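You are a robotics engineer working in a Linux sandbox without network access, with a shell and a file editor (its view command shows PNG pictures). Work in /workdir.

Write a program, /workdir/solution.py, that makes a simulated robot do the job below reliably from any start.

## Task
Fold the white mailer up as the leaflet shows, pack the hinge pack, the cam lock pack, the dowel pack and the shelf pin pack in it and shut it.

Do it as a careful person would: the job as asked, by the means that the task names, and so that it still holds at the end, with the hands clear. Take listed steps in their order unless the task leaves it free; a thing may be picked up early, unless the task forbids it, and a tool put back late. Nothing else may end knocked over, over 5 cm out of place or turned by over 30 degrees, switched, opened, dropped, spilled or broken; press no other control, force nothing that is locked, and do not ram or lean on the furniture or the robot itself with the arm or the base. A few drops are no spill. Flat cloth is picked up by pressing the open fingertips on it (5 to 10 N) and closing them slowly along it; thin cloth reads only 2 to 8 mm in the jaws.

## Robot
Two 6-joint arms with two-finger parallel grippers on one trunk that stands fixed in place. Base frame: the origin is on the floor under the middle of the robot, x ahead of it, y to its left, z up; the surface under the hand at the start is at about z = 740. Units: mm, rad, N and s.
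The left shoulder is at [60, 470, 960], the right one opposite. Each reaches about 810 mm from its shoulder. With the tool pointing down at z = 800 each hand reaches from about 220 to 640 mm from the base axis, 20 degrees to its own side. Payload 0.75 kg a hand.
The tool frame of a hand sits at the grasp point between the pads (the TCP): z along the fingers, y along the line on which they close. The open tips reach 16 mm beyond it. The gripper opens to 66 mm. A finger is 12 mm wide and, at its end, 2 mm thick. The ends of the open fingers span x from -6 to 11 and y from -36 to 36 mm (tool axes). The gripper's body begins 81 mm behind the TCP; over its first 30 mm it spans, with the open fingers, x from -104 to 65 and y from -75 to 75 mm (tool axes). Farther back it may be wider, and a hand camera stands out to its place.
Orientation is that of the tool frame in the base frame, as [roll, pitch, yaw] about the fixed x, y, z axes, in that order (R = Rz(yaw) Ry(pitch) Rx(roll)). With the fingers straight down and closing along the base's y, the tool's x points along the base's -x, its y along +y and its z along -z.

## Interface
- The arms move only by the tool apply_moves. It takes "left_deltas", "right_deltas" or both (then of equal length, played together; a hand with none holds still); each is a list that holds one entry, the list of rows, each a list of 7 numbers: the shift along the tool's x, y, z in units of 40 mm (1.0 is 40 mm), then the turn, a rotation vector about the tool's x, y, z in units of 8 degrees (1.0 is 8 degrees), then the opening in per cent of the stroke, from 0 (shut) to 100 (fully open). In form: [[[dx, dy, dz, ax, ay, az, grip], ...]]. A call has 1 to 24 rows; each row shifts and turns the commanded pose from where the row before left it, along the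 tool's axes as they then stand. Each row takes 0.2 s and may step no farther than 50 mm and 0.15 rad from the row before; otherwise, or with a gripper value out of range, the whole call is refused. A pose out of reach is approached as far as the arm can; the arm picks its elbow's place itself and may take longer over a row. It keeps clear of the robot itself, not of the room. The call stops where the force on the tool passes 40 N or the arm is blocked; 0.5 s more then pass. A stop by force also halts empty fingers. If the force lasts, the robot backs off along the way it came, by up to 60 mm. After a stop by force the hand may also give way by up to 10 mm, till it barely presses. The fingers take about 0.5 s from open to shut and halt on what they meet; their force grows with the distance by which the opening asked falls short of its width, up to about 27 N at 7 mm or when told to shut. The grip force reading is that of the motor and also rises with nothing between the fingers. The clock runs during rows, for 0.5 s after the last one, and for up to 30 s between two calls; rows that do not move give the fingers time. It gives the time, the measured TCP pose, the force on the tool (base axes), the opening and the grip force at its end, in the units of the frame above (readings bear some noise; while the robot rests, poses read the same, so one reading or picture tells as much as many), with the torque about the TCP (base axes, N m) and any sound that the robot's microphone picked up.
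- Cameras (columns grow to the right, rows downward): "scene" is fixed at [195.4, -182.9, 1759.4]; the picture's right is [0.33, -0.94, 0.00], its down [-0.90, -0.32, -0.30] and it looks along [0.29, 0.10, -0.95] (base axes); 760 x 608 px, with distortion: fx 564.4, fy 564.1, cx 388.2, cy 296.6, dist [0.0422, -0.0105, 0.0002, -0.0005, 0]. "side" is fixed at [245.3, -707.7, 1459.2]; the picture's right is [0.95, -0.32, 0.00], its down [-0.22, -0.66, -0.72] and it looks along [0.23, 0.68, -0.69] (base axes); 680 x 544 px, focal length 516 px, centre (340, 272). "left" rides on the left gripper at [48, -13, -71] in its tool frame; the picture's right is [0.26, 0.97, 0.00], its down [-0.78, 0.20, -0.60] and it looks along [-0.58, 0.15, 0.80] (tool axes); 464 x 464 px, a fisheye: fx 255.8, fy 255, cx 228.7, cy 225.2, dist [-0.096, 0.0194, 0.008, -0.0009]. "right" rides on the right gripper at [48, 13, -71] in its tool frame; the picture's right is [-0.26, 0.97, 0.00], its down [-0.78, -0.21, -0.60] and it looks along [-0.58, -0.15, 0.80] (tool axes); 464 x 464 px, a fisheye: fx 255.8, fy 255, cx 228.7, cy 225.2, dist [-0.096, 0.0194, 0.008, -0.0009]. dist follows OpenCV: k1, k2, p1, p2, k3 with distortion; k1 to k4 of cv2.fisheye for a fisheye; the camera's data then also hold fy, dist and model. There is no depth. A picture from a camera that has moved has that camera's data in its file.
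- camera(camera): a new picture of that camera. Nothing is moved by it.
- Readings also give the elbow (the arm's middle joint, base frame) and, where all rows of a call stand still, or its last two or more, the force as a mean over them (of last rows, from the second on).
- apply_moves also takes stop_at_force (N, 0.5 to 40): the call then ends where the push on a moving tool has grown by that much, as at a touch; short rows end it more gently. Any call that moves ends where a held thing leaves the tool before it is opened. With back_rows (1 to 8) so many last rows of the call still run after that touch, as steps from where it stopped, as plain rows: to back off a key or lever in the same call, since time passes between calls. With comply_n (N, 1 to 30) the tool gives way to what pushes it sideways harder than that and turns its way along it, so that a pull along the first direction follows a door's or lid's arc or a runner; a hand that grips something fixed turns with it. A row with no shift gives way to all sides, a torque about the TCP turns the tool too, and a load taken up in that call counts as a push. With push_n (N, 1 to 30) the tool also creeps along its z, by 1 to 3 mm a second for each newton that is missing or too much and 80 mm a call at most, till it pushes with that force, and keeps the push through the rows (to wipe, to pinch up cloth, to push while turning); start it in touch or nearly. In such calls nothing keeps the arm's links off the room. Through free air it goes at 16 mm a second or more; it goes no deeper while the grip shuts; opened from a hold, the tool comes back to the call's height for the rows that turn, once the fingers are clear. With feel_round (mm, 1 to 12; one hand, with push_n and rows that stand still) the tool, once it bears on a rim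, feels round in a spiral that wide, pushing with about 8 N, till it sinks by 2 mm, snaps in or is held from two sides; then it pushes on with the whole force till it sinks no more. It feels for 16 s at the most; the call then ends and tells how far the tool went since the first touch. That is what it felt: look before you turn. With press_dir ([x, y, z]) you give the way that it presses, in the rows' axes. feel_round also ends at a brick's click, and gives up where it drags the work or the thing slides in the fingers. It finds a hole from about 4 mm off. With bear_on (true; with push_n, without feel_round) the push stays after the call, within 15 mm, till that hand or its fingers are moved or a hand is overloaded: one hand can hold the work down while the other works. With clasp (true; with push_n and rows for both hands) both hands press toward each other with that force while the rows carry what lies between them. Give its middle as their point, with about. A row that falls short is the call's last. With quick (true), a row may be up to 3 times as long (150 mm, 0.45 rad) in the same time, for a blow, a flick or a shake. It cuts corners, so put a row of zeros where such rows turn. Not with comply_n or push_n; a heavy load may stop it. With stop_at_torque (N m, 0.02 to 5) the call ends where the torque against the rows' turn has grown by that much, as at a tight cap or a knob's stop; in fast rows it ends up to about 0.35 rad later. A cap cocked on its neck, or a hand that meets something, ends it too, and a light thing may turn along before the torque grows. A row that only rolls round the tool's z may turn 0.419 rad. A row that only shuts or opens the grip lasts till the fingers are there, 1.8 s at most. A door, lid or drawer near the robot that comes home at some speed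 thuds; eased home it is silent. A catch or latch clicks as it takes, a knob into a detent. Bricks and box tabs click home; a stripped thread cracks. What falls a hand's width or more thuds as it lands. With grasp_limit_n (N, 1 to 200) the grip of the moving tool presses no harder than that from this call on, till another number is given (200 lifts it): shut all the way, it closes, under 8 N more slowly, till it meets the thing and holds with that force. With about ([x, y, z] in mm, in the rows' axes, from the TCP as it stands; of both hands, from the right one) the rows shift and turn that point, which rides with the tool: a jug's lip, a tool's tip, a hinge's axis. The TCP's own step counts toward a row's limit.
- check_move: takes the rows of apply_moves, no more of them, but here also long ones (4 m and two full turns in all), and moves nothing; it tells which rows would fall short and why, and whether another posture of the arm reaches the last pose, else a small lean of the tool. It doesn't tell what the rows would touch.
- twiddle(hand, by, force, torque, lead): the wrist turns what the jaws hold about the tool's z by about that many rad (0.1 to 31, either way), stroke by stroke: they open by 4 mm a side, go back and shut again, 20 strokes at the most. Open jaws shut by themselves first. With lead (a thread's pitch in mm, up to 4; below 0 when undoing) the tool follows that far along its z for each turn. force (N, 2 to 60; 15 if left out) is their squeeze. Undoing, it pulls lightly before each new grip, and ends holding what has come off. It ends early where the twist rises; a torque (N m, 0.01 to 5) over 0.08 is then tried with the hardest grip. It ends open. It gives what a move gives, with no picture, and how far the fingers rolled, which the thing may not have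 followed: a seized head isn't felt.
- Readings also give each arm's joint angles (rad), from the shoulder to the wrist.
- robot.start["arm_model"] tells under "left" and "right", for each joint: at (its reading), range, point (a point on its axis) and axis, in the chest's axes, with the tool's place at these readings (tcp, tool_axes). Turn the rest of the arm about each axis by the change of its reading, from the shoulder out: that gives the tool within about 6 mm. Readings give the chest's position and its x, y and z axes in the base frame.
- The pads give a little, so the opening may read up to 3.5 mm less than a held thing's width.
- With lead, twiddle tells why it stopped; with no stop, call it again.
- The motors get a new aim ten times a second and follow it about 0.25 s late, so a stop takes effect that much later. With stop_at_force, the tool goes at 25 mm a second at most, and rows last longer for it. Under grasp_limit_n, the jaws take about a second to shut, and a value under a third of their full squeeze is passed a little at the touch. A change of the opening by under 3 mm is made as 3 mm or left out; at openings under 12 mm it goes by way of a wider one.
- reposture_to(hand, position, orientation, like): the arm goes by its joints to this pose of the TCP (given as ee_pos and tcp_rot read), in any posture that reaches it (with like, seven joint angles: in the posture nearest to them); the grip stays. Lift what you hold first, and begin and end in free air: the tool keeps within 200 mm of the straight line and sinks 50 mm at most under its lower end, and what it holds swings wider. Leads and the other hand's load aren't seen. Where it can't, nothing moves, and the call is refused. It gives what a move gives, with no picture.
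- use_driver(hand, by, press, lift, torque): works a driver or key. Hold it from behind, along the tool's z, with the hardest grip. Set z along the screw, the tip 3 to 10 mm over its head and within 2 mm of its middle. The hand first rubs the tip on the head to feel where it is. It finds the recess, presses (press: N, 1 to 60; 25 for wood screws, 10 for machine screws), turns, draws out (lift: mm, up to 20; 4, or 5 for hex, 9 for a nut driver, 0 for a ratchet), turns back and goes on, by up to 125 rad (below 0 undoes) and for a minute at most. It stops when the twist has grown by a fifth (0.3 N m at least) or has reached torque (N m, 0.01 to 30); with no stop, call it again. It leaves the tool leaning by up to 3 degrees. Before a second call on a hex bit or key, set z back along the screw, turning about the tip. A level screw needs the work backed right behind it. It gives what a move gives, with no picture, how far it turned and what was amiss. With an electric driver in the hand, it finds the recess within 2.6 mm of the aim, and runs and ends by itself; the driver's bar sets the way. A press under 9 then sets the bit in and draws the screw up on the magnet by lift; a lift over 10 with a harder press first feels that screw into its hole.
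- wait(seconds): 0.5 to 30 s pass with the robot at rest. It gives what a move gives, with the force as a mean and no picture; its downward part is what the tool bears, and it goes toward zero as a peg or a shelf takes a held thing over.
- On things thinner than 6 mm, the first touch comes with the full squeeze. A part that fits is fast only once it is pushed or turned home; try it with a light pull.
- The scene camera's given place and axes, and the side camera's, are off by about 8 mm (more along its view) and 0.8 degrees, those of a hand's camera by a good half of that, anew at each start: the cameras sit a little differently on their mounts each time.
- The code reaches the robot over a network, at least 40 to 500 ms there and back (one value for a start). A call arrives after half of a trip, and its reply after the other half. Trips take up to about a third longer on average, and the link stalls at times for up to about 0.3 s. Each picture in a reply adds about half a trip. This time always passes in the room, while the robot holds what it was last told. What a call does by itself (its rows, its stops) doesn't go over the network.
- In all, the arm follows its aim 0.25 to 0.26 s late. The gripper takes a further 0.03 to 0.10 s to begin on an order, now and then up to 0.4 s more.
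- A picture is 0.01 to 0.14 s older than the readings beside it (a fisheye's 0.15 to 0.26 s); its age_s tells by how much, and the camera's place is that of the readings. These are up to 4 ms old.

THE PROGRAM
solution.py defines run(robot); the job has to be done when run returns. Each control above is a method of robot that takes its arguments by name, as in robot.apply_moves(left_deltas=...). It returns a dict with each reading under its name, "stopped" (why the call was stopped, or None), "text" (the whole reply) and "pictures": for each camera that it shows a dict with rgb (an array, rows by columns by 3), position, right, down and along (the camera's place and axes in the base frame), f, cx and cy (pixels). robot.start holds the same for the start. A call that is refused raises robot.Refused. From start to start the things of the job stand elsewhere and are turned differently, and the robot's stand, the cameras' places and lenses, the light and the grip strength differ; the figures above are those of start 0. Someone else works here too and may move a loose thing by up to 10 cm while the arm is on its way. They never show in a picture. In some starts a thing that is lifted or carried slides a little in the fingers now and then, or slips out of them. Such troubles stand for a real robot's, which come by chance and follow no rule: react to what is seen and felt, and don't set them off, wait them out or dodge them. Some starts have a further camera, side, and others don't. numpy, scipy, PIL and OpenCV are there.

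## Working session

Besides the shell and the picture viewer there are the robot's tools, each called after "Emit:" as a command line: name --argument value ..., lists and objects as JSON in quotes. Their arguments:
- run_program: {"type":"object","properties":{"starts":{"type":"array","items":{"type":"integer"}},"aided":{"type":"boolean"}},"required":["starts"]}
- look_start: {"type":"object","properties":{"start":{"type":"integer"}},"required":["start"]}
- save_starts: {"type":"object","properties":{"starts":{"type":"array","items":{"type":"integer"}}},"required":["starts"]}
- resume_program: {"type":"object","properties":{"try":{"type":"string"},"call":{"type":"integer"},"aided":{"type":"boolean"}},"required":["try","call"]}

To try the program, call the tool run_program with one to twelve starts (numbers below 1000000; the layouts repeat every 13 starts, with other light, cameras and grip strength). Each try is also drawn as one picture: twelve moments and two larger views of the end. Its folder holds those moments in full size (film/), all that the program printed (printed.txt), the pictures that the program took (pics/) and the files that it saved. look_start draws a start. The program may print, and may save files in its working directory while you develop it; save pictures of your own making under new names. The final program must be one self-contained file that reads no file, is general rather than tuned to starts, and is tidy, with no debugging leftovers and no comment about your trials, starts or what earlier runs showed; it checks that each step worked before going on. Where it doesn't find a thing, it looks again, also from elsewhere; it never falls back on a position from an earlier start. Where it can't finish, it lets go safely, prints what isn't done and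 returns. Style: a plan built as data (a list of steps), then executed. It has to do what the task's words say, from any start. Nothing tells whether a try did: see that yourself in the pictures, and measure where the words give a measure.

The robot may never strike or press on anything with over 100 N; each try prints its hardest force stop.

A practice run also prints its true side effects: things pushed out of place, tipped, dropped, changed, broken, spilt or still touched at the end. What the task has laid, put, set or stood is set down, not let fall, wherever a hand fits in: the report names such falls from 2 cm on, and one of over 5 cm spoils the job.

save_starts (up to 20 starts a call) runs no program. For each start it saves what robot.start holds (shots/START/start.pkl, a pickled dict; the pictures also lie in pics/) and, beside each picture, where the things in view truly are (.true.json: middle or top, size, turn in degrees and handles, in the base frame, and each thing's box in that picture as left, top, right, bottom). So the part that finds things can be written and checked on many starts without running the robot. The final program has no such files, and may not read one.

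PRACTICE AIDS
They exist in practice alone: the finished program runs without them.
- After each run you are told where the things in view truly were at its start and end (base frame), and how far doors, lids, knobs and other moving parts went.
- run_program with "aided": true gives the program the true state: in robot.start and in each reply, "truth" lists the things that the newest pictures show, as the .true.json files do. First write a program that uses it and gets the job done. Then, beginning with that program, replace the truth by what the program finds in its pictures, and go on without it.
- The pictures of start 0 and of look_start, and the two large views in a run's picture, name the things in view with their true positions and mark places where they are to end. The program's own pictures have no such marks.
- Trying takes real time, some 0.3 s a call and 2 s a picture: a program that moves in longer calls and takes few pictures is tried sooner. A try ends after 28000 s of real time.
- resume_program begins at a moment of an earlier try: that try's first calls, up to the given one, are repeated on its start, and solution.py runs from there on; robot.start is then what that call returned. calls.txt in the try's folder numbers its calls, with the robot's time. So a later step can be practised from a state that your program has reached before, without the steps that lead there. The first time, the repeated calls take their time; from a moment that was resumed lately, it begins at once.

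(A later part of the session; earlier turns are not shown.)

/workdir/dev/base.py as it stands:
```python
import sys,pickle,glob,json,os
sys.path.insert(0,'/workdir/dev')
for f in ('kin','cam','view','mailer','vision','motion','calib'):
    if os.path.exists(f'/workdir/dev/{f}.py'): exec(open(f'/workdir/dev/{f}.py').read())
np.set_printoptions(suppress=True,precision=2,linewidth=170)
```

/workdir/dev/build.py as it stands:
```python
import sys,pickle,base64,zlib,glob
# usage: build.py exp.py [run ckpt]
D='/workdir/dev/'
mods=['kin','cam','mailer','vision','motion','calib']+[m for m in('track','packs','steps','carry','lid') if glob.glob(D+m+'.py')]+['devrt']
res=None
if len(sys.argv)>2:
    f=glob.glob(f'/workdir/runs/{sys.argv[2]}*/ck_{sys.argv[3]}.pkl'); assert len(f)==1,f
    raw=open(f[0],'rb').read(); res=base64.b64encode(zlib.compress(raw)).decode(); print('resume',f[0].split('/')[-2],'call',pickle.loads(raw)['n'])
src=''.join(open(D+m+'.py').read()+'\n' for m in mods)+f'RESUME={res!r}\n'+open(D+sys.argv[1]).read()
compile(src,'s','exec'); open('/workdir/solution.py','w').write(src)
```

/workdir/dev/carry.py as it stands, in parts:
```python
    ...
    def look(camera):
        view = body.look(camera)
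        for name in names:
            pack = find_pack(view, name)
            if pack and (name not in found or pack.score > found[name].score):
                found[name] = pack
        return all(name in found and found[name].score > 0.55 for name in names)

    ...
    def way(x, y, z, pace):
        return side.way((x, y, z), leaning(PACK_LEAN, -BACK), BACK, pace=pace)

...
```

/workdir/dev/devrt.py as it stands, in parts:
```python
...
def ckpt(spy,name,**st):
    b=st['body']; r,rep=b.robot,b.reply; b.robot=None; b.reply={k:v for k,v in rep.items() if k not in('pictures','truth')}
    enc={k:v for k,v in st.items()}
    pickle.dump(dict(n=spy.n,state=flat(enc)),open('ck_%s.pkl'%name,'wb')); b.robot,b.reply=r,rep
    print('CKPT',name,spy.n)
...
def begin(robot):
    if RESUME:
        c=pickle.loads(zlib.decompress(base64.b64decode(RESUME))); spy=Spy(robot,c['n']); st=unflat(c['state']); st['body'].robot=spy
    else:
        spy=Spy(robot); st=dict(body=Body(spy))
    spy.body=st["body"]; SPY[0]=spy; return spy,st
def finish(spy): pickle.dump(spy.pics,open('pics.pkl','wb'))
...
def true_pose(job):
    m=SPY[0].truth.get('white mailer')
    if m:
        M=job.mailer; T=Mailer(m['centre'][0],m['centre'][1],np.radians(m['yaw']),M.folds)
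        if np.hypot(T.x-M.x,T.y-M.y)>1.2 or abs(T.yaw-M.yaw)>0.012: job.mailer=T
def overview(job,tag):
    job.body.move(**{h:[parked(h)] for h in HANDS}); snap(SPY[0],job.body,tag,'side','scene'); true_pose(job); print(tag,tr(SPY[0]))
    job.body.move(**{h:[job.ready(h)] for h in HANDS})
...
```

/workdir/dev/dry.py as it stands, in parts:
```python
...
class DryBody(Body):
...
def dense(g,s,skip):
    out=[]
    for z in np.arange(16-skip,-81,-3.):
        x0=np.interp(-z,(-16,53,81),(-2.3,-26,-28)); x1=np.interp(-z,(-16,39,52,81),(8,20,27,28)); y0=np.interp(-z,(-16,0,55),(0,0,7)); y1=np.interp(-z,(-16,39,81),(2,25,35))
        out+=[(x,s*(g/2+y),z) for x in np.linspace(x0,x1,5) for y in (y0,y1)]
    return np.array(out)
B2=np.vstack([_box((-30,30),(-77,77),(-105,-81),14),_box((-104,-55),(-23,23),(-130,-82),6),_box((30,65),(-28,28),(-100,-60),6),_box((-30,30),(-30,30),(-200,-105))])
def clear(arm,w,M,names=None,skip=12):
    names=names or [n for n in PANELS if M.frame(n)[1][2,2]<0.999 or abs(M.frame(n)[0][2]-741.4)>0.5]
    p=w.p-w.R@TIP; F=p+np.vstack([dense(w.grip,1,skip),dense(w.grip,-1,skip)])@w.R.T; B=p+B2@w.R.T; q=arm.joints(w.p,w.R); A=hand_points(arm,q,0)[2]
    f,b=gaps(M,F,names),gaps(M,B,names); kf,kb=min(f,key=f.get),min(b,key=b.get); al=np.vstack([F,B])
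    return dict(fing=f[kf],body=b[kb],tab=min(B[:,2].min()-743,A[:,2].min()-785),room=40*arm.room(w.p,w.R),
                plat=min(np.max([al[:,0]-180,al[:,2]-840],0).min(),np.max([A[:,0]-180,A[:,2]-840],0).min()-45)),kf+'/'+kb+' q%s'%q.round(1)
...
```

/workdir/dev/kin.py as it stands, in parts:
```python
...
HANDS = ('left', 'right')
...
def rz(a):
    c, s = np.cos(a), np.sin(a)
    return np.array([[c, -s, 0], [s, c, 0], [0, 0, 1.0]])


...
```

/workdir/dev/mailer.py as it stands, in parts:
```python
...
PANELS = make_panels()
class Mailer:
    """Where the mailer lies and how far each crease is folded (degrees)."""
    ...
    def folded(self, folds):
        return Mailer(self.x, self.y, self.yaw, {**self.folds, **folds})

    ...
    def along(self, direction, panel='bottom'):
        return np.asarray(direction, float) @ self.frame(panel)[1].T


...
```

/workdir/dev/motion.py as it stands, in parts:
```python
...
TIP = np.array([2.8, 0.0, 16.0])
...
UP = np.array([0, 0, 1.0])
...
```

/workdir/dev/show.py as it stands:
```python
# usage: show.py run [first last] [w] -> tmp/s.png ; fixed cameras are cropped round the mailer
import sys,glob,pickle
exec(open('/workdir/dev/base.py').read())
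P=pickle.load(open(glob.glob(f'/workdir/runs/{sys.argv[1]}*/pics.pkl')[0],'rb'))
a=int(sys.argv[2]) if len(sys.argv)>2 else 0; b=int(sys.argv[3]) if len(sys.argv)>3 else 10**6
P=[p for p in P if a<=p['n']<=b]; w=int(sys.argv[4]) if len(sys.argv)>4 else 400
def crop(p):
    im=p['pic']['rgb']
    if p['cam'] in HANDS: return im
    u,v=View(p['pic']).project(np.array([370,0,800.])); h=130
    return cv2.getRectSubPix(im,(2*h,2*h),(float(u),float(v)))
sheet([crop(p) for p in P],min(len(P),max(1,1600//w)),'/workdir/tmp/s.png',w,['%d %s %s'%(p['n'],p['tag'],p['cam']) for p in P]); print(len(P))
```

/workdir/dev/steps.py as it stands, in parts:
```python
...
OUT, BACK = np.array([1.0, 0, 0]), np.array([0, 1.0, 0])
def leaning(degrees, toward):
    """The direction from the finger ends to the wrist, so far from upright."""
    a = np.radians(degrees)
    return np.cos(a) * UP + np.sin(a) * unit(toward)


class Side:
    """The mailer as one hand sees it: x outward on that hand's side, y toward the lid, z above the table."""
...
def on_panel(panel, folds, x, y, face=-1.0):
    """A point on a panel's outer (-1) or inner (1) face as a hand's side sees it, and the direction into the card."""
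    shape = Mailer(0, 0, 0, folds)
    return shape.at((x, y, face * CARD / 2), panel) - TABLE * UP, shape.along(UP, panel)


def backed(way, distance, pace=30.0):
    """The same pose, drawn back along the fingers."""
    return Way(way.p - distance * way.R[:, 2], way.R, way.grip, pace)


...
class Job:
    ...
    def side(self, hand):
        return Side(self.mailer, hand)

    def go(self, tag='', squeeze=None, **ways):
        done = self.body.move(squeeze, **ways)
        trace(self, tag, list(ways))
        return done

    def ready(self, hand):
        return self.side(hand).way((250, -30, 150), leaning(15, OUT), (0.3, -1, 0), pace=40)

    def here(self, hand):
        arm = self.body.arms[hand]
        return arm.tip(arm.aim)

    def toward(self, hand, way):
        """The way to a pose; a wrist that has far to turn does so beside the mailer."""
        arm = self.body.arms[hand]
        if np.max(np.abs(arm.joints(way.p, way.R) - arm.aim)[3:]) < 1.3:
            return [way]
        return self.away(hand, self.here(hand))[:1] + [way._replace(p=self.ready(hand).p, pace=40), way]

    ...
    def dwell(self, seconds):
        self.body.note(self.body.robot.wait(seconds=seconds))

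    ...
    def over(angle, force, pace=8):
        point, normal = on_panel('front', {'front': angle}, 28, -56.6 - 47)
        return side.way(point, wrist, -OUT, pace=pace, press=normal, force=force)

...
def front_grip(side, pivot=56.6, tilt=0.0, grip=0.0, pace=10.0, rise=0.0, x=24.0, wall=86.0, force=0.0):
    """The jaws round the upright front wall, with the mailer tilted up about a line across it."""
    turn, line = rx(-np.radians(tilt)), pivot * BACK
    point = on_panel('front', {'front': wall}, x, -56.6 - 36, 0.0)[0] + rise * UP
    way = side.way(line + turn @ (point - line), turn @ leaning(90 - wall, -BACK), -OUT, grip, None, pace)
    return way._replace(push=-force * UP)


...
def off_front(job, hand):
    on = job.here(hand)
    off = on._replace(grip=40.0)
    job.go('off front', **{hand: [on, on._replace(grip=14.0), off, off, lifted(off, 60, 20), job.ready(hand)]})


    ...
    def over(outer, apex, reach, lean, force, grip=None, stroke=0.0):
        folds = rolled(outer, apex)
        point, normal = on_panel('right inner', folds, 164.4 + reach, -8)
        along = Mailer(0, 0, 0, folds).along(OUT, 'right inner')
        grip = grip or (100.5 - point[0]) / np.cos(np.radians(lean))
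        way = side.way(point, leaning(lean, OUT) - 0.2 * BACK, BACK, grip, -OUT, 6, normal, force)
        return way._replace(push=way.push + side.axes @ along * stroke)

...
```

View /workdir/tmp/s.png

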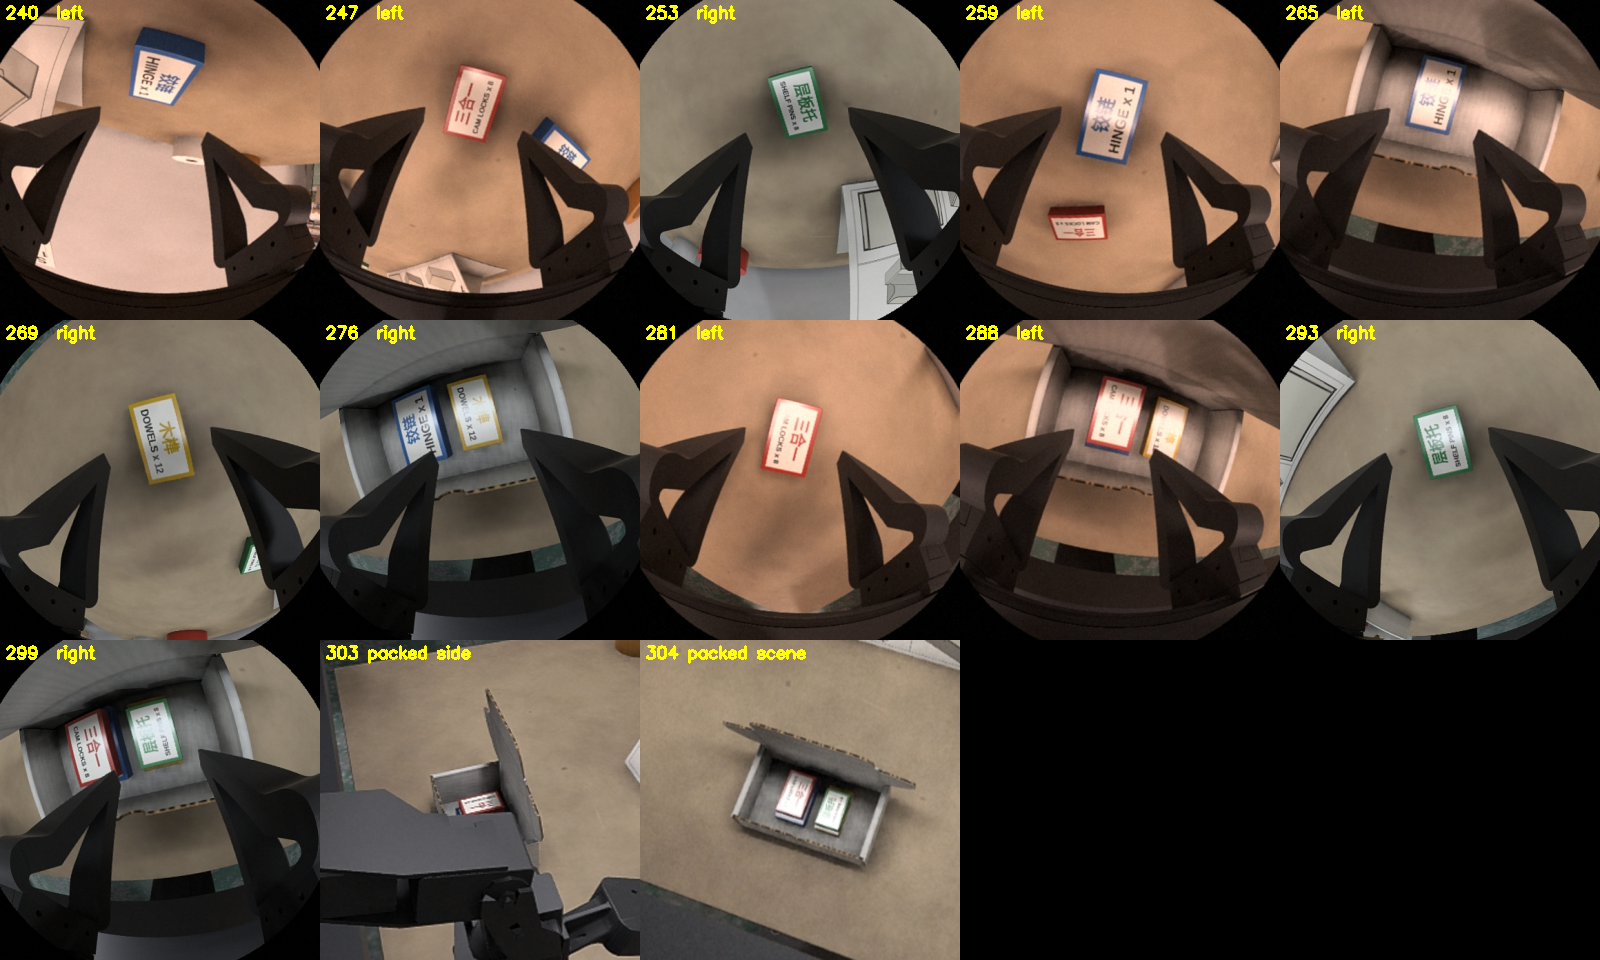

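```bash
cd /workdir; cat > tmp/l0.py <<'E'
exec(open('/workdir/dev/dry.py').read())
TRAY={'front':90,'back':89,'lid':7,**{h+k:90 for h in HANDS for k in (' outer',' top',' inner',' front ear',' back ear')}}
M=Mailer(372,0,np.radians(-90),TRAY); b=DryBody(); side=Side(M,'right'); arm=b.arms['right']; ls=Side(M,'left'); larm=b.arms['left']
def head(d): return rz(np.radians(d))@OUT
def pts(w): 
    p=w.p-w.R@TIP; return p+np.vstack([dense(w.grip,1,0)[::5],dense(w.grip,-1,0)[::5],B2[::2]])@w.R.T
def hh(a,b): return np.linalg.norm(pts(a)[:,None]-pts(b)[None],axis=2).min()
def show(label,arm,w,M,skip=12,other=None,without=()):
    d,s=clear(arm,w,M,[n for n in PANELS if n not in without and n!='bottom'],skip=skip); print(label,{k:round(v) for k,v in d.items()},s,'' if other is None else 'hands %.0f'%hh(w,other))
E
cat > tmp/l1.py <<'E'
exec(open('/workdir/tmp/l0.py').read())
pin=front_grip(ls,x=52,wall=91)
show('pin',larm,pin,M.folded({'flap':75,'left wing':92}),without=['front'])
for a,x in ((50,52),(62,56),(35,40)):
  for cam in (1,-1):
    for phi in (0,45,90,115,135):
        S=M.folded({'flap':phi}); p,n=on_panel('flap',S.folds,x,225.5+16,0); al=Mailer(0,0,0,S.folds).along(BACK,'flap')
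        w=side.way(p,np.cos(np.radians(a))*al+np.sin(np.radians(a))*OUT,cam*al,3.0)
        show('flap a%d cam%d %d'%(a,cam,phi),arm,w,S,other=pin,without=['flap'])
for lean,cam in ((65,270),(75,270),(65,'down'),(65,'up')):
  for ang,h in ((-5,8),(45,0),(90,-10),(130,-20),(162,-28)):
    S=M.folded({'right wing':ang,'flap':75}); p,n=on_panel('right wing',S.folds,87.5+41,115.3+66)
    w=side.way(p,leaning(lean,head(h)),{'down':-UP,'up':UP}.get(cam,head(270)),press=n); show('wing %s %s %d'%(lean,cam,ang),arm,w,S,other=pin)
E
python3 tmp/l1.py
```

```text
pin {'fing': 19, 'body': 0, 'tab': 110, 'room': 19, 'plat': 61} left wing/left wing q[1.  0.7 1.4 0.  1.  2.6] 
flap a50 cam1 0 {'fing': 15, 'body': 58, 'tab': 161, 'room': 22, 'plat': 152} lid/right wing q[0.6 0.4 1.7 1.1 0.7 1.4] hands 88
flap a50 cam1 45 {'fing': 15, 'body': 53, 'tab': 140, 'room': 12, 'plat': 101} lid/right wing q[ 0.8  0.3  2.1  2.7  0.4 -0.7] hands 79
flap a50 cam1 90 {'fing': 15, 'body': 23, 'tab': 78, 'room': -3, 'plat': 41} lid/right outer q[ 0.9  0.6  2.2 -3.1  1.3 -1.7] hands 65
flap a50 cam1 115 {'fing': 10, 'body': 9, 'tab': 42, 'room': 1, 'plat': 47} lid/right outer q[ 0.8  0.8  2.1  3.   1.6 -2. ] hands 65
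flap a50 cam1 135 {'fing': 3, 'body': 0, 'tab': 6, 'room': 8, 'plat': 71} right wing/right inner q[ 0.8  1.   1.9  2.9  1.8 -2.2] hands 71
flap a50 cam-1 0 {'fing': 16, 'body': 42, 'tab': 181, 'room': 22, 'plat': 152} lid/right wing q[ 0.6  0.4  1.7  1.1  0.7 -1.7] hands 87
flap a50 cam-1 45 {'fing': 16, 'body': 36, 'tab': 143, 'room': 11, 'plat': 97} lid/right wing q[0.8 0.3 2.1 2.8 0.4 2.4] hands 77
flap a50 cam-1 90 {'fing': 16, 'body': 20, 'tab': 78, 'room': -2, 'plat': 37} lid/right wing q[ 0.9  0.6  2.2 -3.1  1.3  1.5] hands 56
flap a50 cam-1 115 {'fing': 11, 'body': 6, 'tab': 39, 'room': 0, 'plat': 44} lid/right outer q[0.8 0.8 2.1 3.  1.6 1.2] hands 59
flap a50 cam-1 135 {'fing': 5, 'body': -1, 'tab': 3, 'room': 8, 'plat': 68} lid/right front ear q[0.8 1.  1.9 2.9 1.8 0.9] hands 68
flap a62 cam1 0 {'fing': 12, 'body': 44, 'tab': 132, 'room': 26, 'plat': 152} lid/right wing q[0.6 0.4 1.8 1.5 0.8 1. ] hands 91
flap a62 cam1 45 {'fing': 12, 'body': 41, 'tab': 127, 'room': 23, 'plat': 104} lid/right wing q[ 0.7  0.4  2.1  2.4  0.7 -0.5] hands 82
flap a62 cam1 90 {'fing': 12, 'body': 33, 'tab': 80, 'room': 11, 'plat': 67} lid/right wing q[ 0.7  0.6  2.2  2.8  1.3 -1.5] hands 78
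flap a62 cam1 115 {'fing': 6, 'body': 20, 'tab': 51, 'room': 13, 'plat': 75} right wing/right wing q[ 0.7  0.8  2.1  2.7  1.5 -1.9] hands 78
flap a62 cam1 135 {'fing': -1, 'body': 7, 'tab': 35, 'room': 14, 'plat': 89} right wing/right top q[ 0.7  0.9  1.9  2.6  1.7 -2.2] hands 80
flap a62 cam-1 0 {'fing': 13, 'body': 25, 'tab': 161, 'room': 26, 'plat': 152} lid/right wing q[ 0.6  0.4  1.8  1.5  0.8 -2.2] hands 91
flap a62 cam-1 45 {'fing': 13, 'body': 19, 'tab': 130, 'room': 16, 'plat': 100} lid/right wing q[0.7 0.4 2.1 2.4 0.7 2.6] hands 80
flap a62 cam-1 90 {'fing': 13, 'body': 11, 'tab': 79, 'room': 10, 'plat': 59} lid/right wing q[0.8 0.6 2.2 2.8 1.3 1.6] hands 73
flap a62 cam-1 115 {'fing': 8, 'body': 4, 'tab': 48, 'room': 13, 'plat': 71} lid/right wing q[0.7 0.8 2.1 2.7 1.5 1.2] hands 73
flap a62 cam-1 135 {'fing': -1, 'body': -1, 'tab': 13, 'room': 13, 'plat': 87} right wing/right wing q[0.7 0.9 1.9 2.6 1.7 0.9] hands 75
flap a35 cam1 0 {'fing': 19, 'body': 74, 'tab': 199, 'room': 25, 'plat': 152} lid/right wing q[0.7 0.4 1.5 0.6 0.8 1.9] hands 77
flap a35 cam1 45 {'fing': 19, 'body': 68, 'tab': 155, 'room': 5, 'plat': 90} lid/right wing q[ 1.   0.3  2.  -2.3  0.3 -1.9] hands 64
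flap a35 cam1 90 {'fing': 19, 'body': 20, 'tab': 76, 'room': 15, 'plat': 5} lid/right top q[ 1.1  0.6  2.1 -2.7  1.3 -1.8] hands 29
flap a35 cam1 115 {'fing': 14, 'body': -1, 'tab': 26, 'room': 8, 'plat': 16} lid/right outer q[ 1.   0.9  1.9 -2.9  1.7 -2. ] hands 28
flap a35 cam1 135 {'fing': 7, 'body': -1, 'tab': -24, 'room': -1, 'plat': 40} lid/right outer q[ 0.9  1.1  1.7 -3.1  1.9 -2.2] hands 37
flap a35 cam-1 0 {'fing': 20, 'body': 60, 'tab': 206, 'room': 25, 'plat': 152} lid/lid q[ 0.7  0.4  1.5  0.5  0.8 -1.2] hands 75
flap a35 cam-1 45 {'fing': 20, 'body': 56, 'tab': 157, 'room': 5, 'plat': 91} lid/right wing q[ 1.   0.3  2.  -2.2  0.3  1.2] hands 54
flap a35 cam-1 90 {'fing': 20, 'body': 20, 'tab': 76, 'room': 16, 'plat': 4} lid/right top q[ 1.1  0.6  2.1 -2.7  1.3  1.3] hands 21
flap a35 cam-1 115 {'fing': 14, 'body': -1, 'tab': 25, 'room': 9, 'plat': 13} lid/right outer q[ 1.   0.9  1.9 -2.8  1.7  1.1] hands 19
flap a35 cam-1 135 {'fing': 8, 'body': -1, 'tab': -26, 'room': -1, 'plat': 38} lid/right top q[ 0.9  1.1  1.7 -3.1  1.9  0.9] hands 48
wing 65 270 -5 {'fing': -1, 'body': 62, 'tab': 93, 'room': 25, 'plat': 165} right wing/right wing q[ 0.4  0.6  1.8  1.4  1.1 -0.7] hands 146
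wing 65 270 45 {'fing': 5, 'body': 67, 'tab': 91, 'room': 29, 'plat': 138} right wing/right wing q[ 0.4  0.5  2.   1.6  1.  -0.9] hands 121
wing 65 270 90 {'fing': 8, 'body': 70, 'tab': 88, 'room': 26, 'plat': 106} right wing/right wing q[ 0.6  0.4  2.1  2.   0.8 -1.1] hands 88
wing 65 270 130 {'fing': 6, 'body': 47, 'tab': 87, 'room': 21, 'plat': 100} right wing/flap q[ 0.7  0.4  2.1  2.3  0.7 -1.3] hands 69
wing 65 270 162 {'fing': 3, 'body': 26, 'tab': 88, 'room': 17, 'plat': 90} right wing/flap q[ 0.8  0.5  2.1  2.6  0.6 -1.5] hands 71
wing 75 270 -5 {'fing': 0, 'body': 65, 'tab': 73, 'room': 21, 'plat': 162} right wing/right wing q[ 0.3  0.7  1.8  1.5  1.3 -0.8] hands 146
wing 75 270 45 {'fing': 7, 'body': 69, 'tab': 71, 'room': 25, 'plat': 135} right wing/right wing q[ 0.4  0.6  2.   1.8  1.1 -1. ] hands 121
wing 75 270 90 {'fing': 10, 'body': 73, 'tab': 68, 'room': 27, 'plat': 107} right wing/right wing q[ 0.5  0.5  2.1  2.1  1.  -1.2] hands 88
wing 75 270 130 {'fing': 8, 'body': 53, 'tab': 68, 'room': 23, 'plat': 81} right wing/right outer q[ 0.7  0.5  2.2  2.5  0.9 -1.4] hands 69
wing 75 270 162 {'fing': 4, 'body': 34, 'tab': 69, 'room': 13, 'plat': 73} right wing/flap q[ 0.8  0.5  2.1  2.7  0.9 -1.5] hands 72
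wing 65 down -5 {'fing': 0, 'body': 71, 'tab': 99, 'room': 25, 'plat': 168} right wing/right wing q[ 0.4  0.6  1.8  1.4  1.1 -2.3] hands 143
wing 65 down 45 {'fing': 4, 'body': 76, 'tab': 96, 'room': 25, 'plat': 140} right wing/right wing q[ 0.4  0.5  2.   1.6  1.  -2.4] hands 119
wing 65 down 90 {'fing': 8, 'body': 81, 'tab': 94, 'room': 20, 'plat': 105} right wing/right wing q[ 0.6  0.4  2.1  2.   0.8 -2.6] hands 87
wing 65 down 130 {'fing': 6, 'body': 57, 'tab': 95, 'room': 15, 'plat': 95} right wing/flap q[ 0.7  0.4  2.1  2.3  0.7 -2.7] hands 68
wing 65 down 162 {'fing': 2, 'body': 38, 'tab': 97, 'room': 9, 'plat': 89} right wing/flap q[ 0.8  0.5  2.1  2.6  0.6 -2.8] hands 66
wing 65 up -5 {'fing': 0, 'body': 61, 'tab': 68, 'room': 25, 'plat': 164} right wing/right wing q[0.4 0.6 1.8 1.4 1.1 0.8] hands 144
wing 65 up 45 {'fing': 4, 'body': 65, 'tab': 65, 'room': 29, 'plat': 136} right wing/right wing q[0.4 0.5 2.  1.6 1.  0.7] hands 120
wing 65 up 90 {'fing': 9, 'body': 61, 'tab': 63, 'room': 27, 'plat': 104} right wing/flap q[0.6 0.4 2.1 2.  0.8 0.6] hands 88
wing 65 up 130 {'fing': 7, 'body': 36, 'tab': 64, 'room': 21, 'plat': 94} right wing/flap q[0.7 0.4 2.1 2.3 0.7 0.4] hands 68
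wing 65 up 162 {'fing': 3, 'body': 17, 'tab': 66, 'room': 17, 'plat': 88} right wing/flap q[0.8 0.5 2.1 2.6 0.6 0.3] hands 66
```

```bash
cd /workdir; cat > dev/lid.py <<'E'
# ---------------------------------------------------------------- shutting
def hold_front(job, hand, x=35.0):
    """Pinches the front wall and bears down on it."""
    side = job.side(hand)
    around = front_grip(side, grip=30.0, pace=10, x=x, wall=90)._replace(R=front_grip(side, x=x, wall=84).R)
    shut = around._replace(grip=0.0)
    job.go('hold front', **{hand: job.toward(hand, backed(around, 70, 40)) + [around, around] + [shut] * 3 + [shut._replace(push=-f * UP) for f in (6, 12)]})


def bend_flap(job, hand, upto=118):
    """Pinches the tuck flap by its corner and turns it over."""
    side = job.side(hand)

    def pinch(angle, grip=0.0, pace=10.0):
        folds = {**job.mailer.folds, 'flap': angle}
        along = Mailer(0, 0, 0, folds).along(BACK, 'flap')
        return side.way(on_panel('flap', folds, 54, 225.5 + 17, 0.0)[0], 0.47 * along + 0.88 * OUT, along, grip, pace=pace)

    job.go('flap in', **{hand: job.toward(hand, backed(pinch(0, 40), 100, 30)) + [pinch(0, 40, 15)] * 2 + [pinch(0)] * 3})
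    for part in ((20, 40, 60), (80, 100, upto)):
        job.go('flap', **{hand: [pinch(a, pace=20) for a in part]})
        look(job, 'side')
    job.dwell(4)
    job.go('flap ease', **{hand: [pinch(a, pace=30) for a in (100, 82, 66)] + [pinch(66, 24)] * 3 + [backed(pinch(66, 24), 70, 15)]})
    job.mailer = job.mailer.folded({'flap': 64})


def bend_wing(job, hand, upto=160):
    """Pushes a wing of the lid so far round that it springs back to square."""
    side = job.side(hand)

    def behind(angle, force, pace=9.0):
        point, normal = on_panel('right wing', {**job.mailer.folds, 'right wing': angle}, 87.5 + 40, 115.3 + 66)
        heading = np.interp(angle, (0, 45, 90, 160), (20, 0, -10, -34))
        return side.way(point, leaning(70, rz(np.radians(heading)) @ OUT), -BACK, pace=pace, press=normal, force=force)

    job.go('wing in', **{hand: job.toward(hand, backed(behind(-26, 0), 70, 40)) + [behind(-26, 0, 20)]})
    for part in ((0, 25, 50), (75, 100, 120), (140, upto)):
        job.go('wing', **{hand: [behind(a, 3.0) for a in part]})
    job.dwell(6)
    look(job, 'side')
    job.go('wing back', **{hand: [behind(a, 0, 14) for a in (140, 115, 90, 70)] + [backed(behind(70, 0), 70)]})
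    job.mailer = job.mailer.folded({hand + ' wing': 90})
E
cat > dev/exp29.py <<'E'
def run(robot):
    spy,st=begin(robot); b=st['body']; job=Job(b,st['M'].folded({'lid':7,'back':89}))
    try:
        hold_front(job,'left'); bend_flap(job,'right'); look(job,'right'); bend_wing(job,'right'); job.go('away',right=[job.ready('right')]); off_front(job,'left'); true_pose(job)
        hold_front(job,'right'); bend_wing(job,'left'); job.go('away',left=[job.ready('left')]); off_front(job,'right')
        overview(job,'wings'); ckpt(spy,'wings',body=b,M=job.mailer)
    finally: finish(spy)
E
cat > tmp/l2.py <<'E'
exec(open('/workdir/tmp/l0.py').read())
class R_:
    def wait(s,seconds): return b.reply
b.robot=R_(); b.note=lambda r:None
job=Job(b,M); job.go('ready',**{h:[job.ready(h)] for h in HANDS})
hold_front(job,'left'); bend_flap(job,'right'); bend_wing(job,'right'); job.go('away',right=[job.ready('right')]); off_front(job,'left')
hold_front(job,'right'); bend_wing(job,'left'); job.go('away',left=[job.ready('left')]); off_front(job,'right')
E
python3 tmp/l2.py; cd dev; python3 build.py exp29.py 056 packed
```

```text
ready        l+r rows   7 room 0.89(j4) step 0.10 table 212 plat 112 hands 390 body - fingers -
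hold front   l rows  36 room 0.34(j5) step 0.14 table 110 plat  47 hands 175 body 29 flap fingers 0 front
flap in      r rows  31 room 0.80(j4) step 0.06 table 136 plat 116 hands  65 body - fingers 0 flap
flap         r rows  28 room 0.42(j3) step 0.07 table 113 plat  87 hands  63 body - fingers 0 flap
flap         r rows  17 room 0.27(j3) step 0.07 table  51 plat  65 hands  62 body 20 right wing fingers 8 right wing
flap ease    r rows  19 room 0.27(j3) step 0.11 table  55 plat  65 hands  61 body 22 right wing fingers 5 flap
wing in      r rows  19 room 0.42(j2) step 0.20 table  78 plat  36 hands 124 body - fingers -
wing         r rows  18 room 0.46(j1) step 0.04 table  83 plat 127 hands 105 body - fingers 0 right wing
wing         r rows  22 room 0.64(j3) step 0.03 table  80 plat  88 hands  62 body - fingers -
wing         r rows  16 room 0.14(j3) step 0.03 table  80 plat  68 hands  44 body - fingers -
wing back    r rows  24 room 0.19(j3) step 0.06 table  80 plat  70 hands  47 body - fingers -
away         r rows  10 room 0.86(j1) step 0.20 table 115 plat 112 hands 156 body - fingers -
off front    l rows  25 room 0.34(j5) step 0.15 table 110 plat  47 hands 176 body 1 flap fingers 0 front
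hold front   r rows  36 room 0.34(j5) step 0.14 table 110 plat  47 hands 175 body 1 flap fingers 0 front
wing in      l rows  12 room 0.44(j1) step 0.13 table  86 plat 125 hands 142 body - fingers -
wing         l rows  18 room 0.46(j1) step 0.04 table  83 plat 127 hands 105 body - fingers 0 left wing
wing         l rows  22 room 0.64(j3) step 0.03 table  80 plat  88 hands  62 body - fingers -
wing         l rows  16 room 0.14(j3) step 0.03 table  80 plat  68 hands  44 body - fingers -
wing back    l rows  24 room 0.19(j3) step 0.06 table  80 plat  70 hands  47 body - fingers -
away         l rows  10 room 0.86(j1) step 0.20 table 115 plat 112 hands 156 body - fingers -
off front    r rows  25 room 0.34(j5) step 0.15 table 110 plat  47 hands 176 body 1 flap fingers 0 front
resume 056_start0 call 305
```

```bash
cd /workdir; python3 - <<'E'
s=open('/workdir/dev/lid.py').read()
s=s.replace('''def bend_flap(''','''def duck_out(job, hand, x=35.0):
    """Lets the front wall go and leaves beneath the overhanging flap."""
    on = job.here(hand)._replace(grip=32.0)
    clear = [job.side(hand).way((x, y, z), leaning(lean, -BACK), -OUT, 32.0, pace=12) for y, z, lean in ((-57, 48, 18), (-62, 76, 24), (-80, 80, 22))]
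    job.go('duck out', **{hand: [on._replace(grip=14.0), on, on] + clear + [job.ready(hand)._replace(R=clear[-1].R), job.ready(hand)]})


def bend_flap(''')
open('/workdir/dev/lid.py','w').write(s)
E
cat > dev/exp29.py <<'E'
def run(robot):
    spy,st=begin(robot); b=st['body']; job=Job(b,st['M'].folded({'lid':7,'back':89}))
    try:
        hold_front(job,'right'); bend_wing(job,'left'); job.go('away',left=[job.ready('left')]); off_front(job,'right'); look(job,'scene'); true_pose(job); ckpt(spy,'lwing',body=b,M=job.mailer)
        hold_front(job,'left'); bend_flap(job,'right'); look(job,'right'); bend_wing(job,'right'); job.go('away',right=[job.ready('right')]); duck_out(job,'left')
        overview(job,'wings'); ckpt(spy,'wings',body=b,M=job.mailer)
    finally: finish(spy)
E
sed -i '/^hold_front/d' tmp/l2.py; cat >> tmp/l2.py <<'E'
job.mailer=job.mailer.folded({'left wing':92,'right wing':92}); hold_front(job,'left'); job.mailer=job.mailer.folded({'flap':66}); duck_out(job,'left')
E
python3 tmp/l2.py; cd dev; python3 build.py exp29.py 056 packed
```

```text
ready        l+r rows   7 room 0.89(j4) step 0.10 table 212 plat 112 hands 390 body - fingers -
hold front   l rows  36 room 0.34(j5) step 0.14 table 110 plat  47 hands 175 body 18 left wing fingers 0 front
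   UNREACHABLE left [310.  35. 816.] [ 1.21  0.57  1.59 -0.51  0.89  3.09]
   UNREACHABLE left [292.  35. 820.] [ 1.23  0.55  1.6  -0.46  0.91  3.08]
duck out     l rows  39 room -0.04(j5) step 0.15 table 110 plat  28 hands 192 body 9 flap fingers 5 front
resume 056_start0 call 305
```

Emit:
resume_program --try "056_start0" --call 305 --aided true

```text
start 0: the program ran to its end; ended at 1235 s after 39 calls; force stops 0; side effects: none; picture: runs/057_start0/film.png
truly, at the start (base frame, mm): white mailer middle [339.0, -84.0, 741.0], turned -121.0 degrees; hinge pack middle [683.0, 164.0, 751.0], turned 13.0 degrees; white mailer inside top [342.0, -86.0, 743.0], turned -121.0 degrees; cam lock pack middle [479.0, 331.0, 749.0], turned 121.0 degrees; dowel pack middle [385.0, -405.0, 749.0], turned -13.0 degrees; shelf pin pack middle [567.0, -364.0, 748.0], turned 8.0 degrees; white mailer left front ear middle [329.0, 62.0, 741.0], turned to -0.0 degrees (shut 90.0, open 0.0); white mailer left outer wall middle [406.0, 25.0, 741.0], turned to -0.0 degrees (shut 90.0, open 0.0); white mailer left wall top middle [423.0, 53.0, 741.0], turned to 0.0 degrees (shut 90.0, open 0.0); white mailer left inner wall middle [440.0, 81.0, 741.0], turned to 0.0 degrees (shut 90.0, open 0.0); white mailer front wall middle [266.0, -39.0, 741.0], turned to 0.0 degrees (shut 90.0, open 0.0); white mailer right back ear middle [348.0, -231.0, 741.0], turned to 0.0 degrees (shut 90.0, open 0.0); white mailer left back ear middle [474.0, -26.0, 741.0], turned to 0.0 degrees (shut 90.0, open 0.0); white mailer right outer wall middle [272.0, -193.0, 741.0], turned to -0.0 degrees (shut 90.0, open 0.0); white mailer right lid wing middle [428.0, -266.0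, 741.0], turned to 0.0 degrees (shut 90.0, open 0.0); white mailer back wall middle [412.0, -129.0, 741.0], turned to -0.0 degrees (shut 90.0, open 0.0)
truly, at the end (base frame, mm): white mailer middle [377.0, 2.0, 741.0], turned -86.0 degrees; hinge pack middle [380.0, 30.0, 754.0], turned 4.0 degrees; white mailer inside top [381.0, 3.0, 743.0], turned -86.0 degrees; cam lock pack middle [380.0, 31.0, 774.0], turned -176.0 degrees; dowel pack middle [382.0, -26.0, 752.0], turned -176.0 degrees; shelf pin pack middle [380.0, -27.0, 769.0], turned 4.0 degrees; white mailer left lid wing middle [412.0, 111.0, 855.0], turned to 29.1 degrees (shut 90.0, open 0.0); white mailer right lid wing middle [414.0, -85.0, 854.0], turned to 83.5 degrees (shut 90.0, open 0.0); white mailer left wall top middle [371.0, 97.0, 801.0], turned to 90.0 degrees (shut 90.0, open 0.0); white mailer right wall top middle [384.0, -93.0, 801.0], turned to 89.8 degrees (shut 90.0, open 0.0); white mailer left outer wall middle [371.0, 101.0, 771.0], turned to 89.5 degrees (shut 90.0, open 0.0); white mailer right outer wall middle [384.0, -96.0, 771.0], turned to 89.5 degrees (shut 90.0, open 0.0); white mailer left front ear middle [339.0, 95.0, 770.0], turned to 89.5 degrees (shut 90.0, open 0.0); white mailer left inner wall middle [371.0, 94.0, 772.0], turned to 89.3 degrees (shut 90.0, open 0.0); white mailer right inner wall middle [383.0, -89.0, 772.0], turned to 89.5 degrees (shut 90.0, open 0.0); white mailer left back ear middle [403.0, 99.0, 770.0], turned to 89.5 degrees (shut 90.0, open 0.0)
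truly, parts that move: white mailer left front ear turns from 90 (shut) to 0 (open) degrees: -0 at the start, -0 to 89.5 on the way, 89.5 at the end; white mailer left outer wall turns from 90 (shut) to 0 (open) degrees: -0 at the start, -0 to 89.5 on the way, 89.5 at the end; white mailer left wall top turns from 90 (shut) to 0 (open) degrees: 0 at the start, 0 to 90.3 on the way, 90 at the end; white mailer left inner wall turns from 90 (shut) to 0 (open) degrees: 0 at the start, 0 to 89.3 on the way, 89.3 at the end; white mailer front wall turns from 90 (shut) to 0 (open) degrees: 0 at the start, 0 to 90.4 on the way, 87.2 at the end; white mailer right back ear turns from 90 (shut) to 0 (open) degrees: 0 at the start, 0 to 89.5 on the way, 89.5 at the end; white mailer left back ear turns from 90 (shut) to 0 (open) degrees: 0 at the start, 0 to 89.5 on the way, 89.5 at the end; white mailer right outer wall turns from 90 (shut) to 0 (open) degrees: -0 at the start, -0 to 89.5 on the way, 89.5 at the end
=90 rwt=90
315 away | l [-250.5  -28.5  152.2] e[-0.5  1.5  2.2] F[1.8 3.4 0.2] o0  M[373.0, -2.0, 744.0] -88.0 t3 bw=91 fw=89 liw=89 lwt=90 lid=9 rbe=90 riw=89 rlw=1 row=90 rwt=90
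317 off front | r [250.  -27.5 151.2] e[0.  2.5 1.2] F[-2.7  4.2 -0.8] o0  M[373.0, -2.0, 741.0] -88.0 t0 liw=89 llw=29 low=90 lwt=90 rbe=90 riw=89 rlw=1 row=90 rwt=90 tf=1
CKPT lwing 318
320 hold front | l [-34.7 -57.5  37. ] e[ 0.3 -0.9 -0.4] F[ 1.   0.4 16.6] o2  M[375.0, -2.0, 744.0] -88.0 t3 bw=91 fw=88 liw=89 llw=29 low=90 lwt=90 lid=8 riw=89 row=90 rwt=90
322 flap in | r [ 53.7  44.3 185.4] e[-0.3 -0.1 -1.2] F[ 3.  -4.2 -0.2] o2  M[375.0, -1.0, 744.0] -88.0 t2 bw=90 fw=88 liw=89 llw=29 low=90 lwt=90 lid=3 rlw=1 rwt=90
324 flap | r [ 52.7  28.  175.6] e[-1.3 -2.6 -1. ] F[0.2 1.2 1. ] o2  M[376.0, 0.0, 743.0] -87.0 t1 bw=90 fw=87 liw=89 llw=29 low=90 lwt=90 lid=10 rlw=1 rwt=90 tf=53
326 flap | r [ 50.9  26.9 173.8] e[-3.1 -5.1 13.6] F[ 8.2 -9.  13.7] o4  M[377.0, 1.0, 747.0] -86.0 t6 bw=89 fw=90 liw=89 llw=29 low=90 lwt=90 lid=6 rlw=1 rwt=90 tf=104
329 flap ease | r [116.1  -0.8 184.9] e[ 0.4  0.6 -0.3] F[-2.1  3.3 -3.5] o24  M[378.0, 2.0, 744.0] -86.0 t2 bw=90 fw=87 liw=89 llw=29 low=90 lwt=90 lid=8 rlw=1 rwt=90 tf=60
331 wing in | r [119.6  73.4 127.5] e[-0.9 -0.8 -0.7] F[0.1 2.  2.8] o0  M[378.0, 2.0, 744.0] -86.0 t2 bw=90 fw=87 lfe=90 liw=89 low=90 lwt=90 lid=8 rbe=90 rlw=1 rwt=90
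332 wing | r [115.8  21.7 122.8] e[-1.3 -1.8 -0. ] F[ 0.2  5.6 -1.8] o0  M[378.0, 2.0, 747.0] -86.0 t6 fw=90 lfe=90 liw=89 low=90 lwt=90 rbe=90 riw=90 rlw=30 row=90 rwt=90
333 wing | r [ 70.3  19.4 124.9] e[0.  4.7 2.9] F[ 0.1  3.4 -4.7] o0  M[378.0, 2.0, 743.0] -86.0 t2 fw=87 lfe=90 liw=89 low=90 lwt=90 lid=5 riw=90 rlw=114 row=90 rwt=90
334 wing | r [ 56.4  39.7 126.2] e[4.7 7.4 2.4] F[ 4.  -3.5  1.3] o0  M[378.0, 2.0, 742.0] -86.0 t0 fw=86 lfe=90 liw=89 low=90 lwt=90 lid=1 rbe=90 rlw=141 rwt=90 tf=60
337 wing back | r [171.5   9.2 145.8] e[ 1.   0.8 -0.1] F[-1.8  3.1 -2.2] o0  M[378.0, 2.0, 743.0] -86.0 t2 bw=89 fw=87 lfe=90 liw=89 low=90 lwt=90 lid=6 rfe=90 rlw=84 rwt=90
338 away | r [249.1 -28.6 150.3] e[-0.9  1.4  0.3] F[-1.8  5.4 -1.1] o0  M[378.0, 2.0, 743.0] -86.0 t2 bw=89 fw=87 lfe=90 liw=89 llw=29 low=90 lwt=90 lid=6 rfe=90 riw=90
340 duck out | l [-250.   -30.6  148.2] e[ 0.  -0.6 -1.8] F[1.6 1.2 2.8] o0  M[377.0, 2.0, 741.0] -86.0 t0 lfe=90 liw=89 llw=29 low=90 lwt=90 rfe=90 riw=90 rlw=84 row=90 rwt=90
wings M[377.0, 2.0, 741.0] -86.0 t0 llw=29 lwt=90 rlw=84 rwt=90
CKPT wings 344
```

```bash
cd /workdir; cut -c1-190 runs/057_start0/printed.txt | head -9; python3 dev/show.py 057 300 350 400
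```

```text
307 hold front | r [ 34.2 -58.4  37.2] e[-0.8 -1.8 -0.2] F[-0.9 -0.9 16.9] o2  M[374.0, -1.0, 744.0] -89.0 t3 bw=89 fw=89 liw=89 lwt=90 lid=7 rbe=90 riw=89 rlw=1 row=90 rwt=90
308 wing in | l [-122.1   74.5  128.4] e[-1.6  0.3  0.2] F[0.7 1.6 1.4] o0  M[374.0, -1.0, 744.0] -89.0 t3 bw=89 fw=89 lbe=90 lwt=90 lid=7 rbe=90 riw=89 row=90 rwt=90
309 wing | l [-116.6   23.4  126.3] e[ 0.5 -0.   3.5] F[ 0.3  6.7 -1.7] o0  M[374.0, 0.0, 747.0] -89.0 t6 fw=90 lbe=90 liw=89 llw=13 low=90 lwt=90 rbe=90 riw=89 row=90 rwt=90
310 wing | l [-81.1  35.3 131. ] e[-10.8  20.6   9. ] F[-5.7  4.  -2.4] o0  M[374.0, -1.0, 746.0] -89.0 t5 fw=90 lbe=90 liw=89 llw=33 low=90 lwt=90 lid=17 riw=89 row=90 rwt=90
311 wing | l [-73.4  59.8 127. ] e[-21.7  27.5   3.2] F[-10.9  -2.7   2.6] o0  M[381.0, -8.0, 743.0] -93.0 t2 fw=88 lbe=90 liw=89 llw=53 low=90 lwt=90 lid=15 riw=89 row=90 rwt=90
314 wing back | l [-170.5    9.9  148.9] e[-0.   1.6  3.1] F[ 2.4  3.2 -2.8] o0  M[373.0, -2.0, 744.0] -88.0 t3 bw=91 fw=89 llw=29 lwt=90 lid=9 rbe=90 riw=89 rlw=1 row=90 rwt=90
315 away | l [-250.5  -28.5  152.2] e[-0.5  1.5  2.2] F[1.8 3.4 0.2] o0  M[373.0, -2.0, 744.0] -88.0 t3 bw=91 fw=89 liw=89 lwt=90 lid=9 rbe=90 riw=89 rlw=1 row=90 rwt=90
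317 off front | r [250.  -27.5 151.2] e[0.  2.5 1.2] F[-2.7  4.2 -0.8] o0  M[373.0, -2.0, 741.0] -88.0 t0 liw=89 llw=29 low=90 lwt=90 rbe=90 riw=89 rlw=1 row=90 rwt=90 tf=1
CKPT lwing 318
8
```

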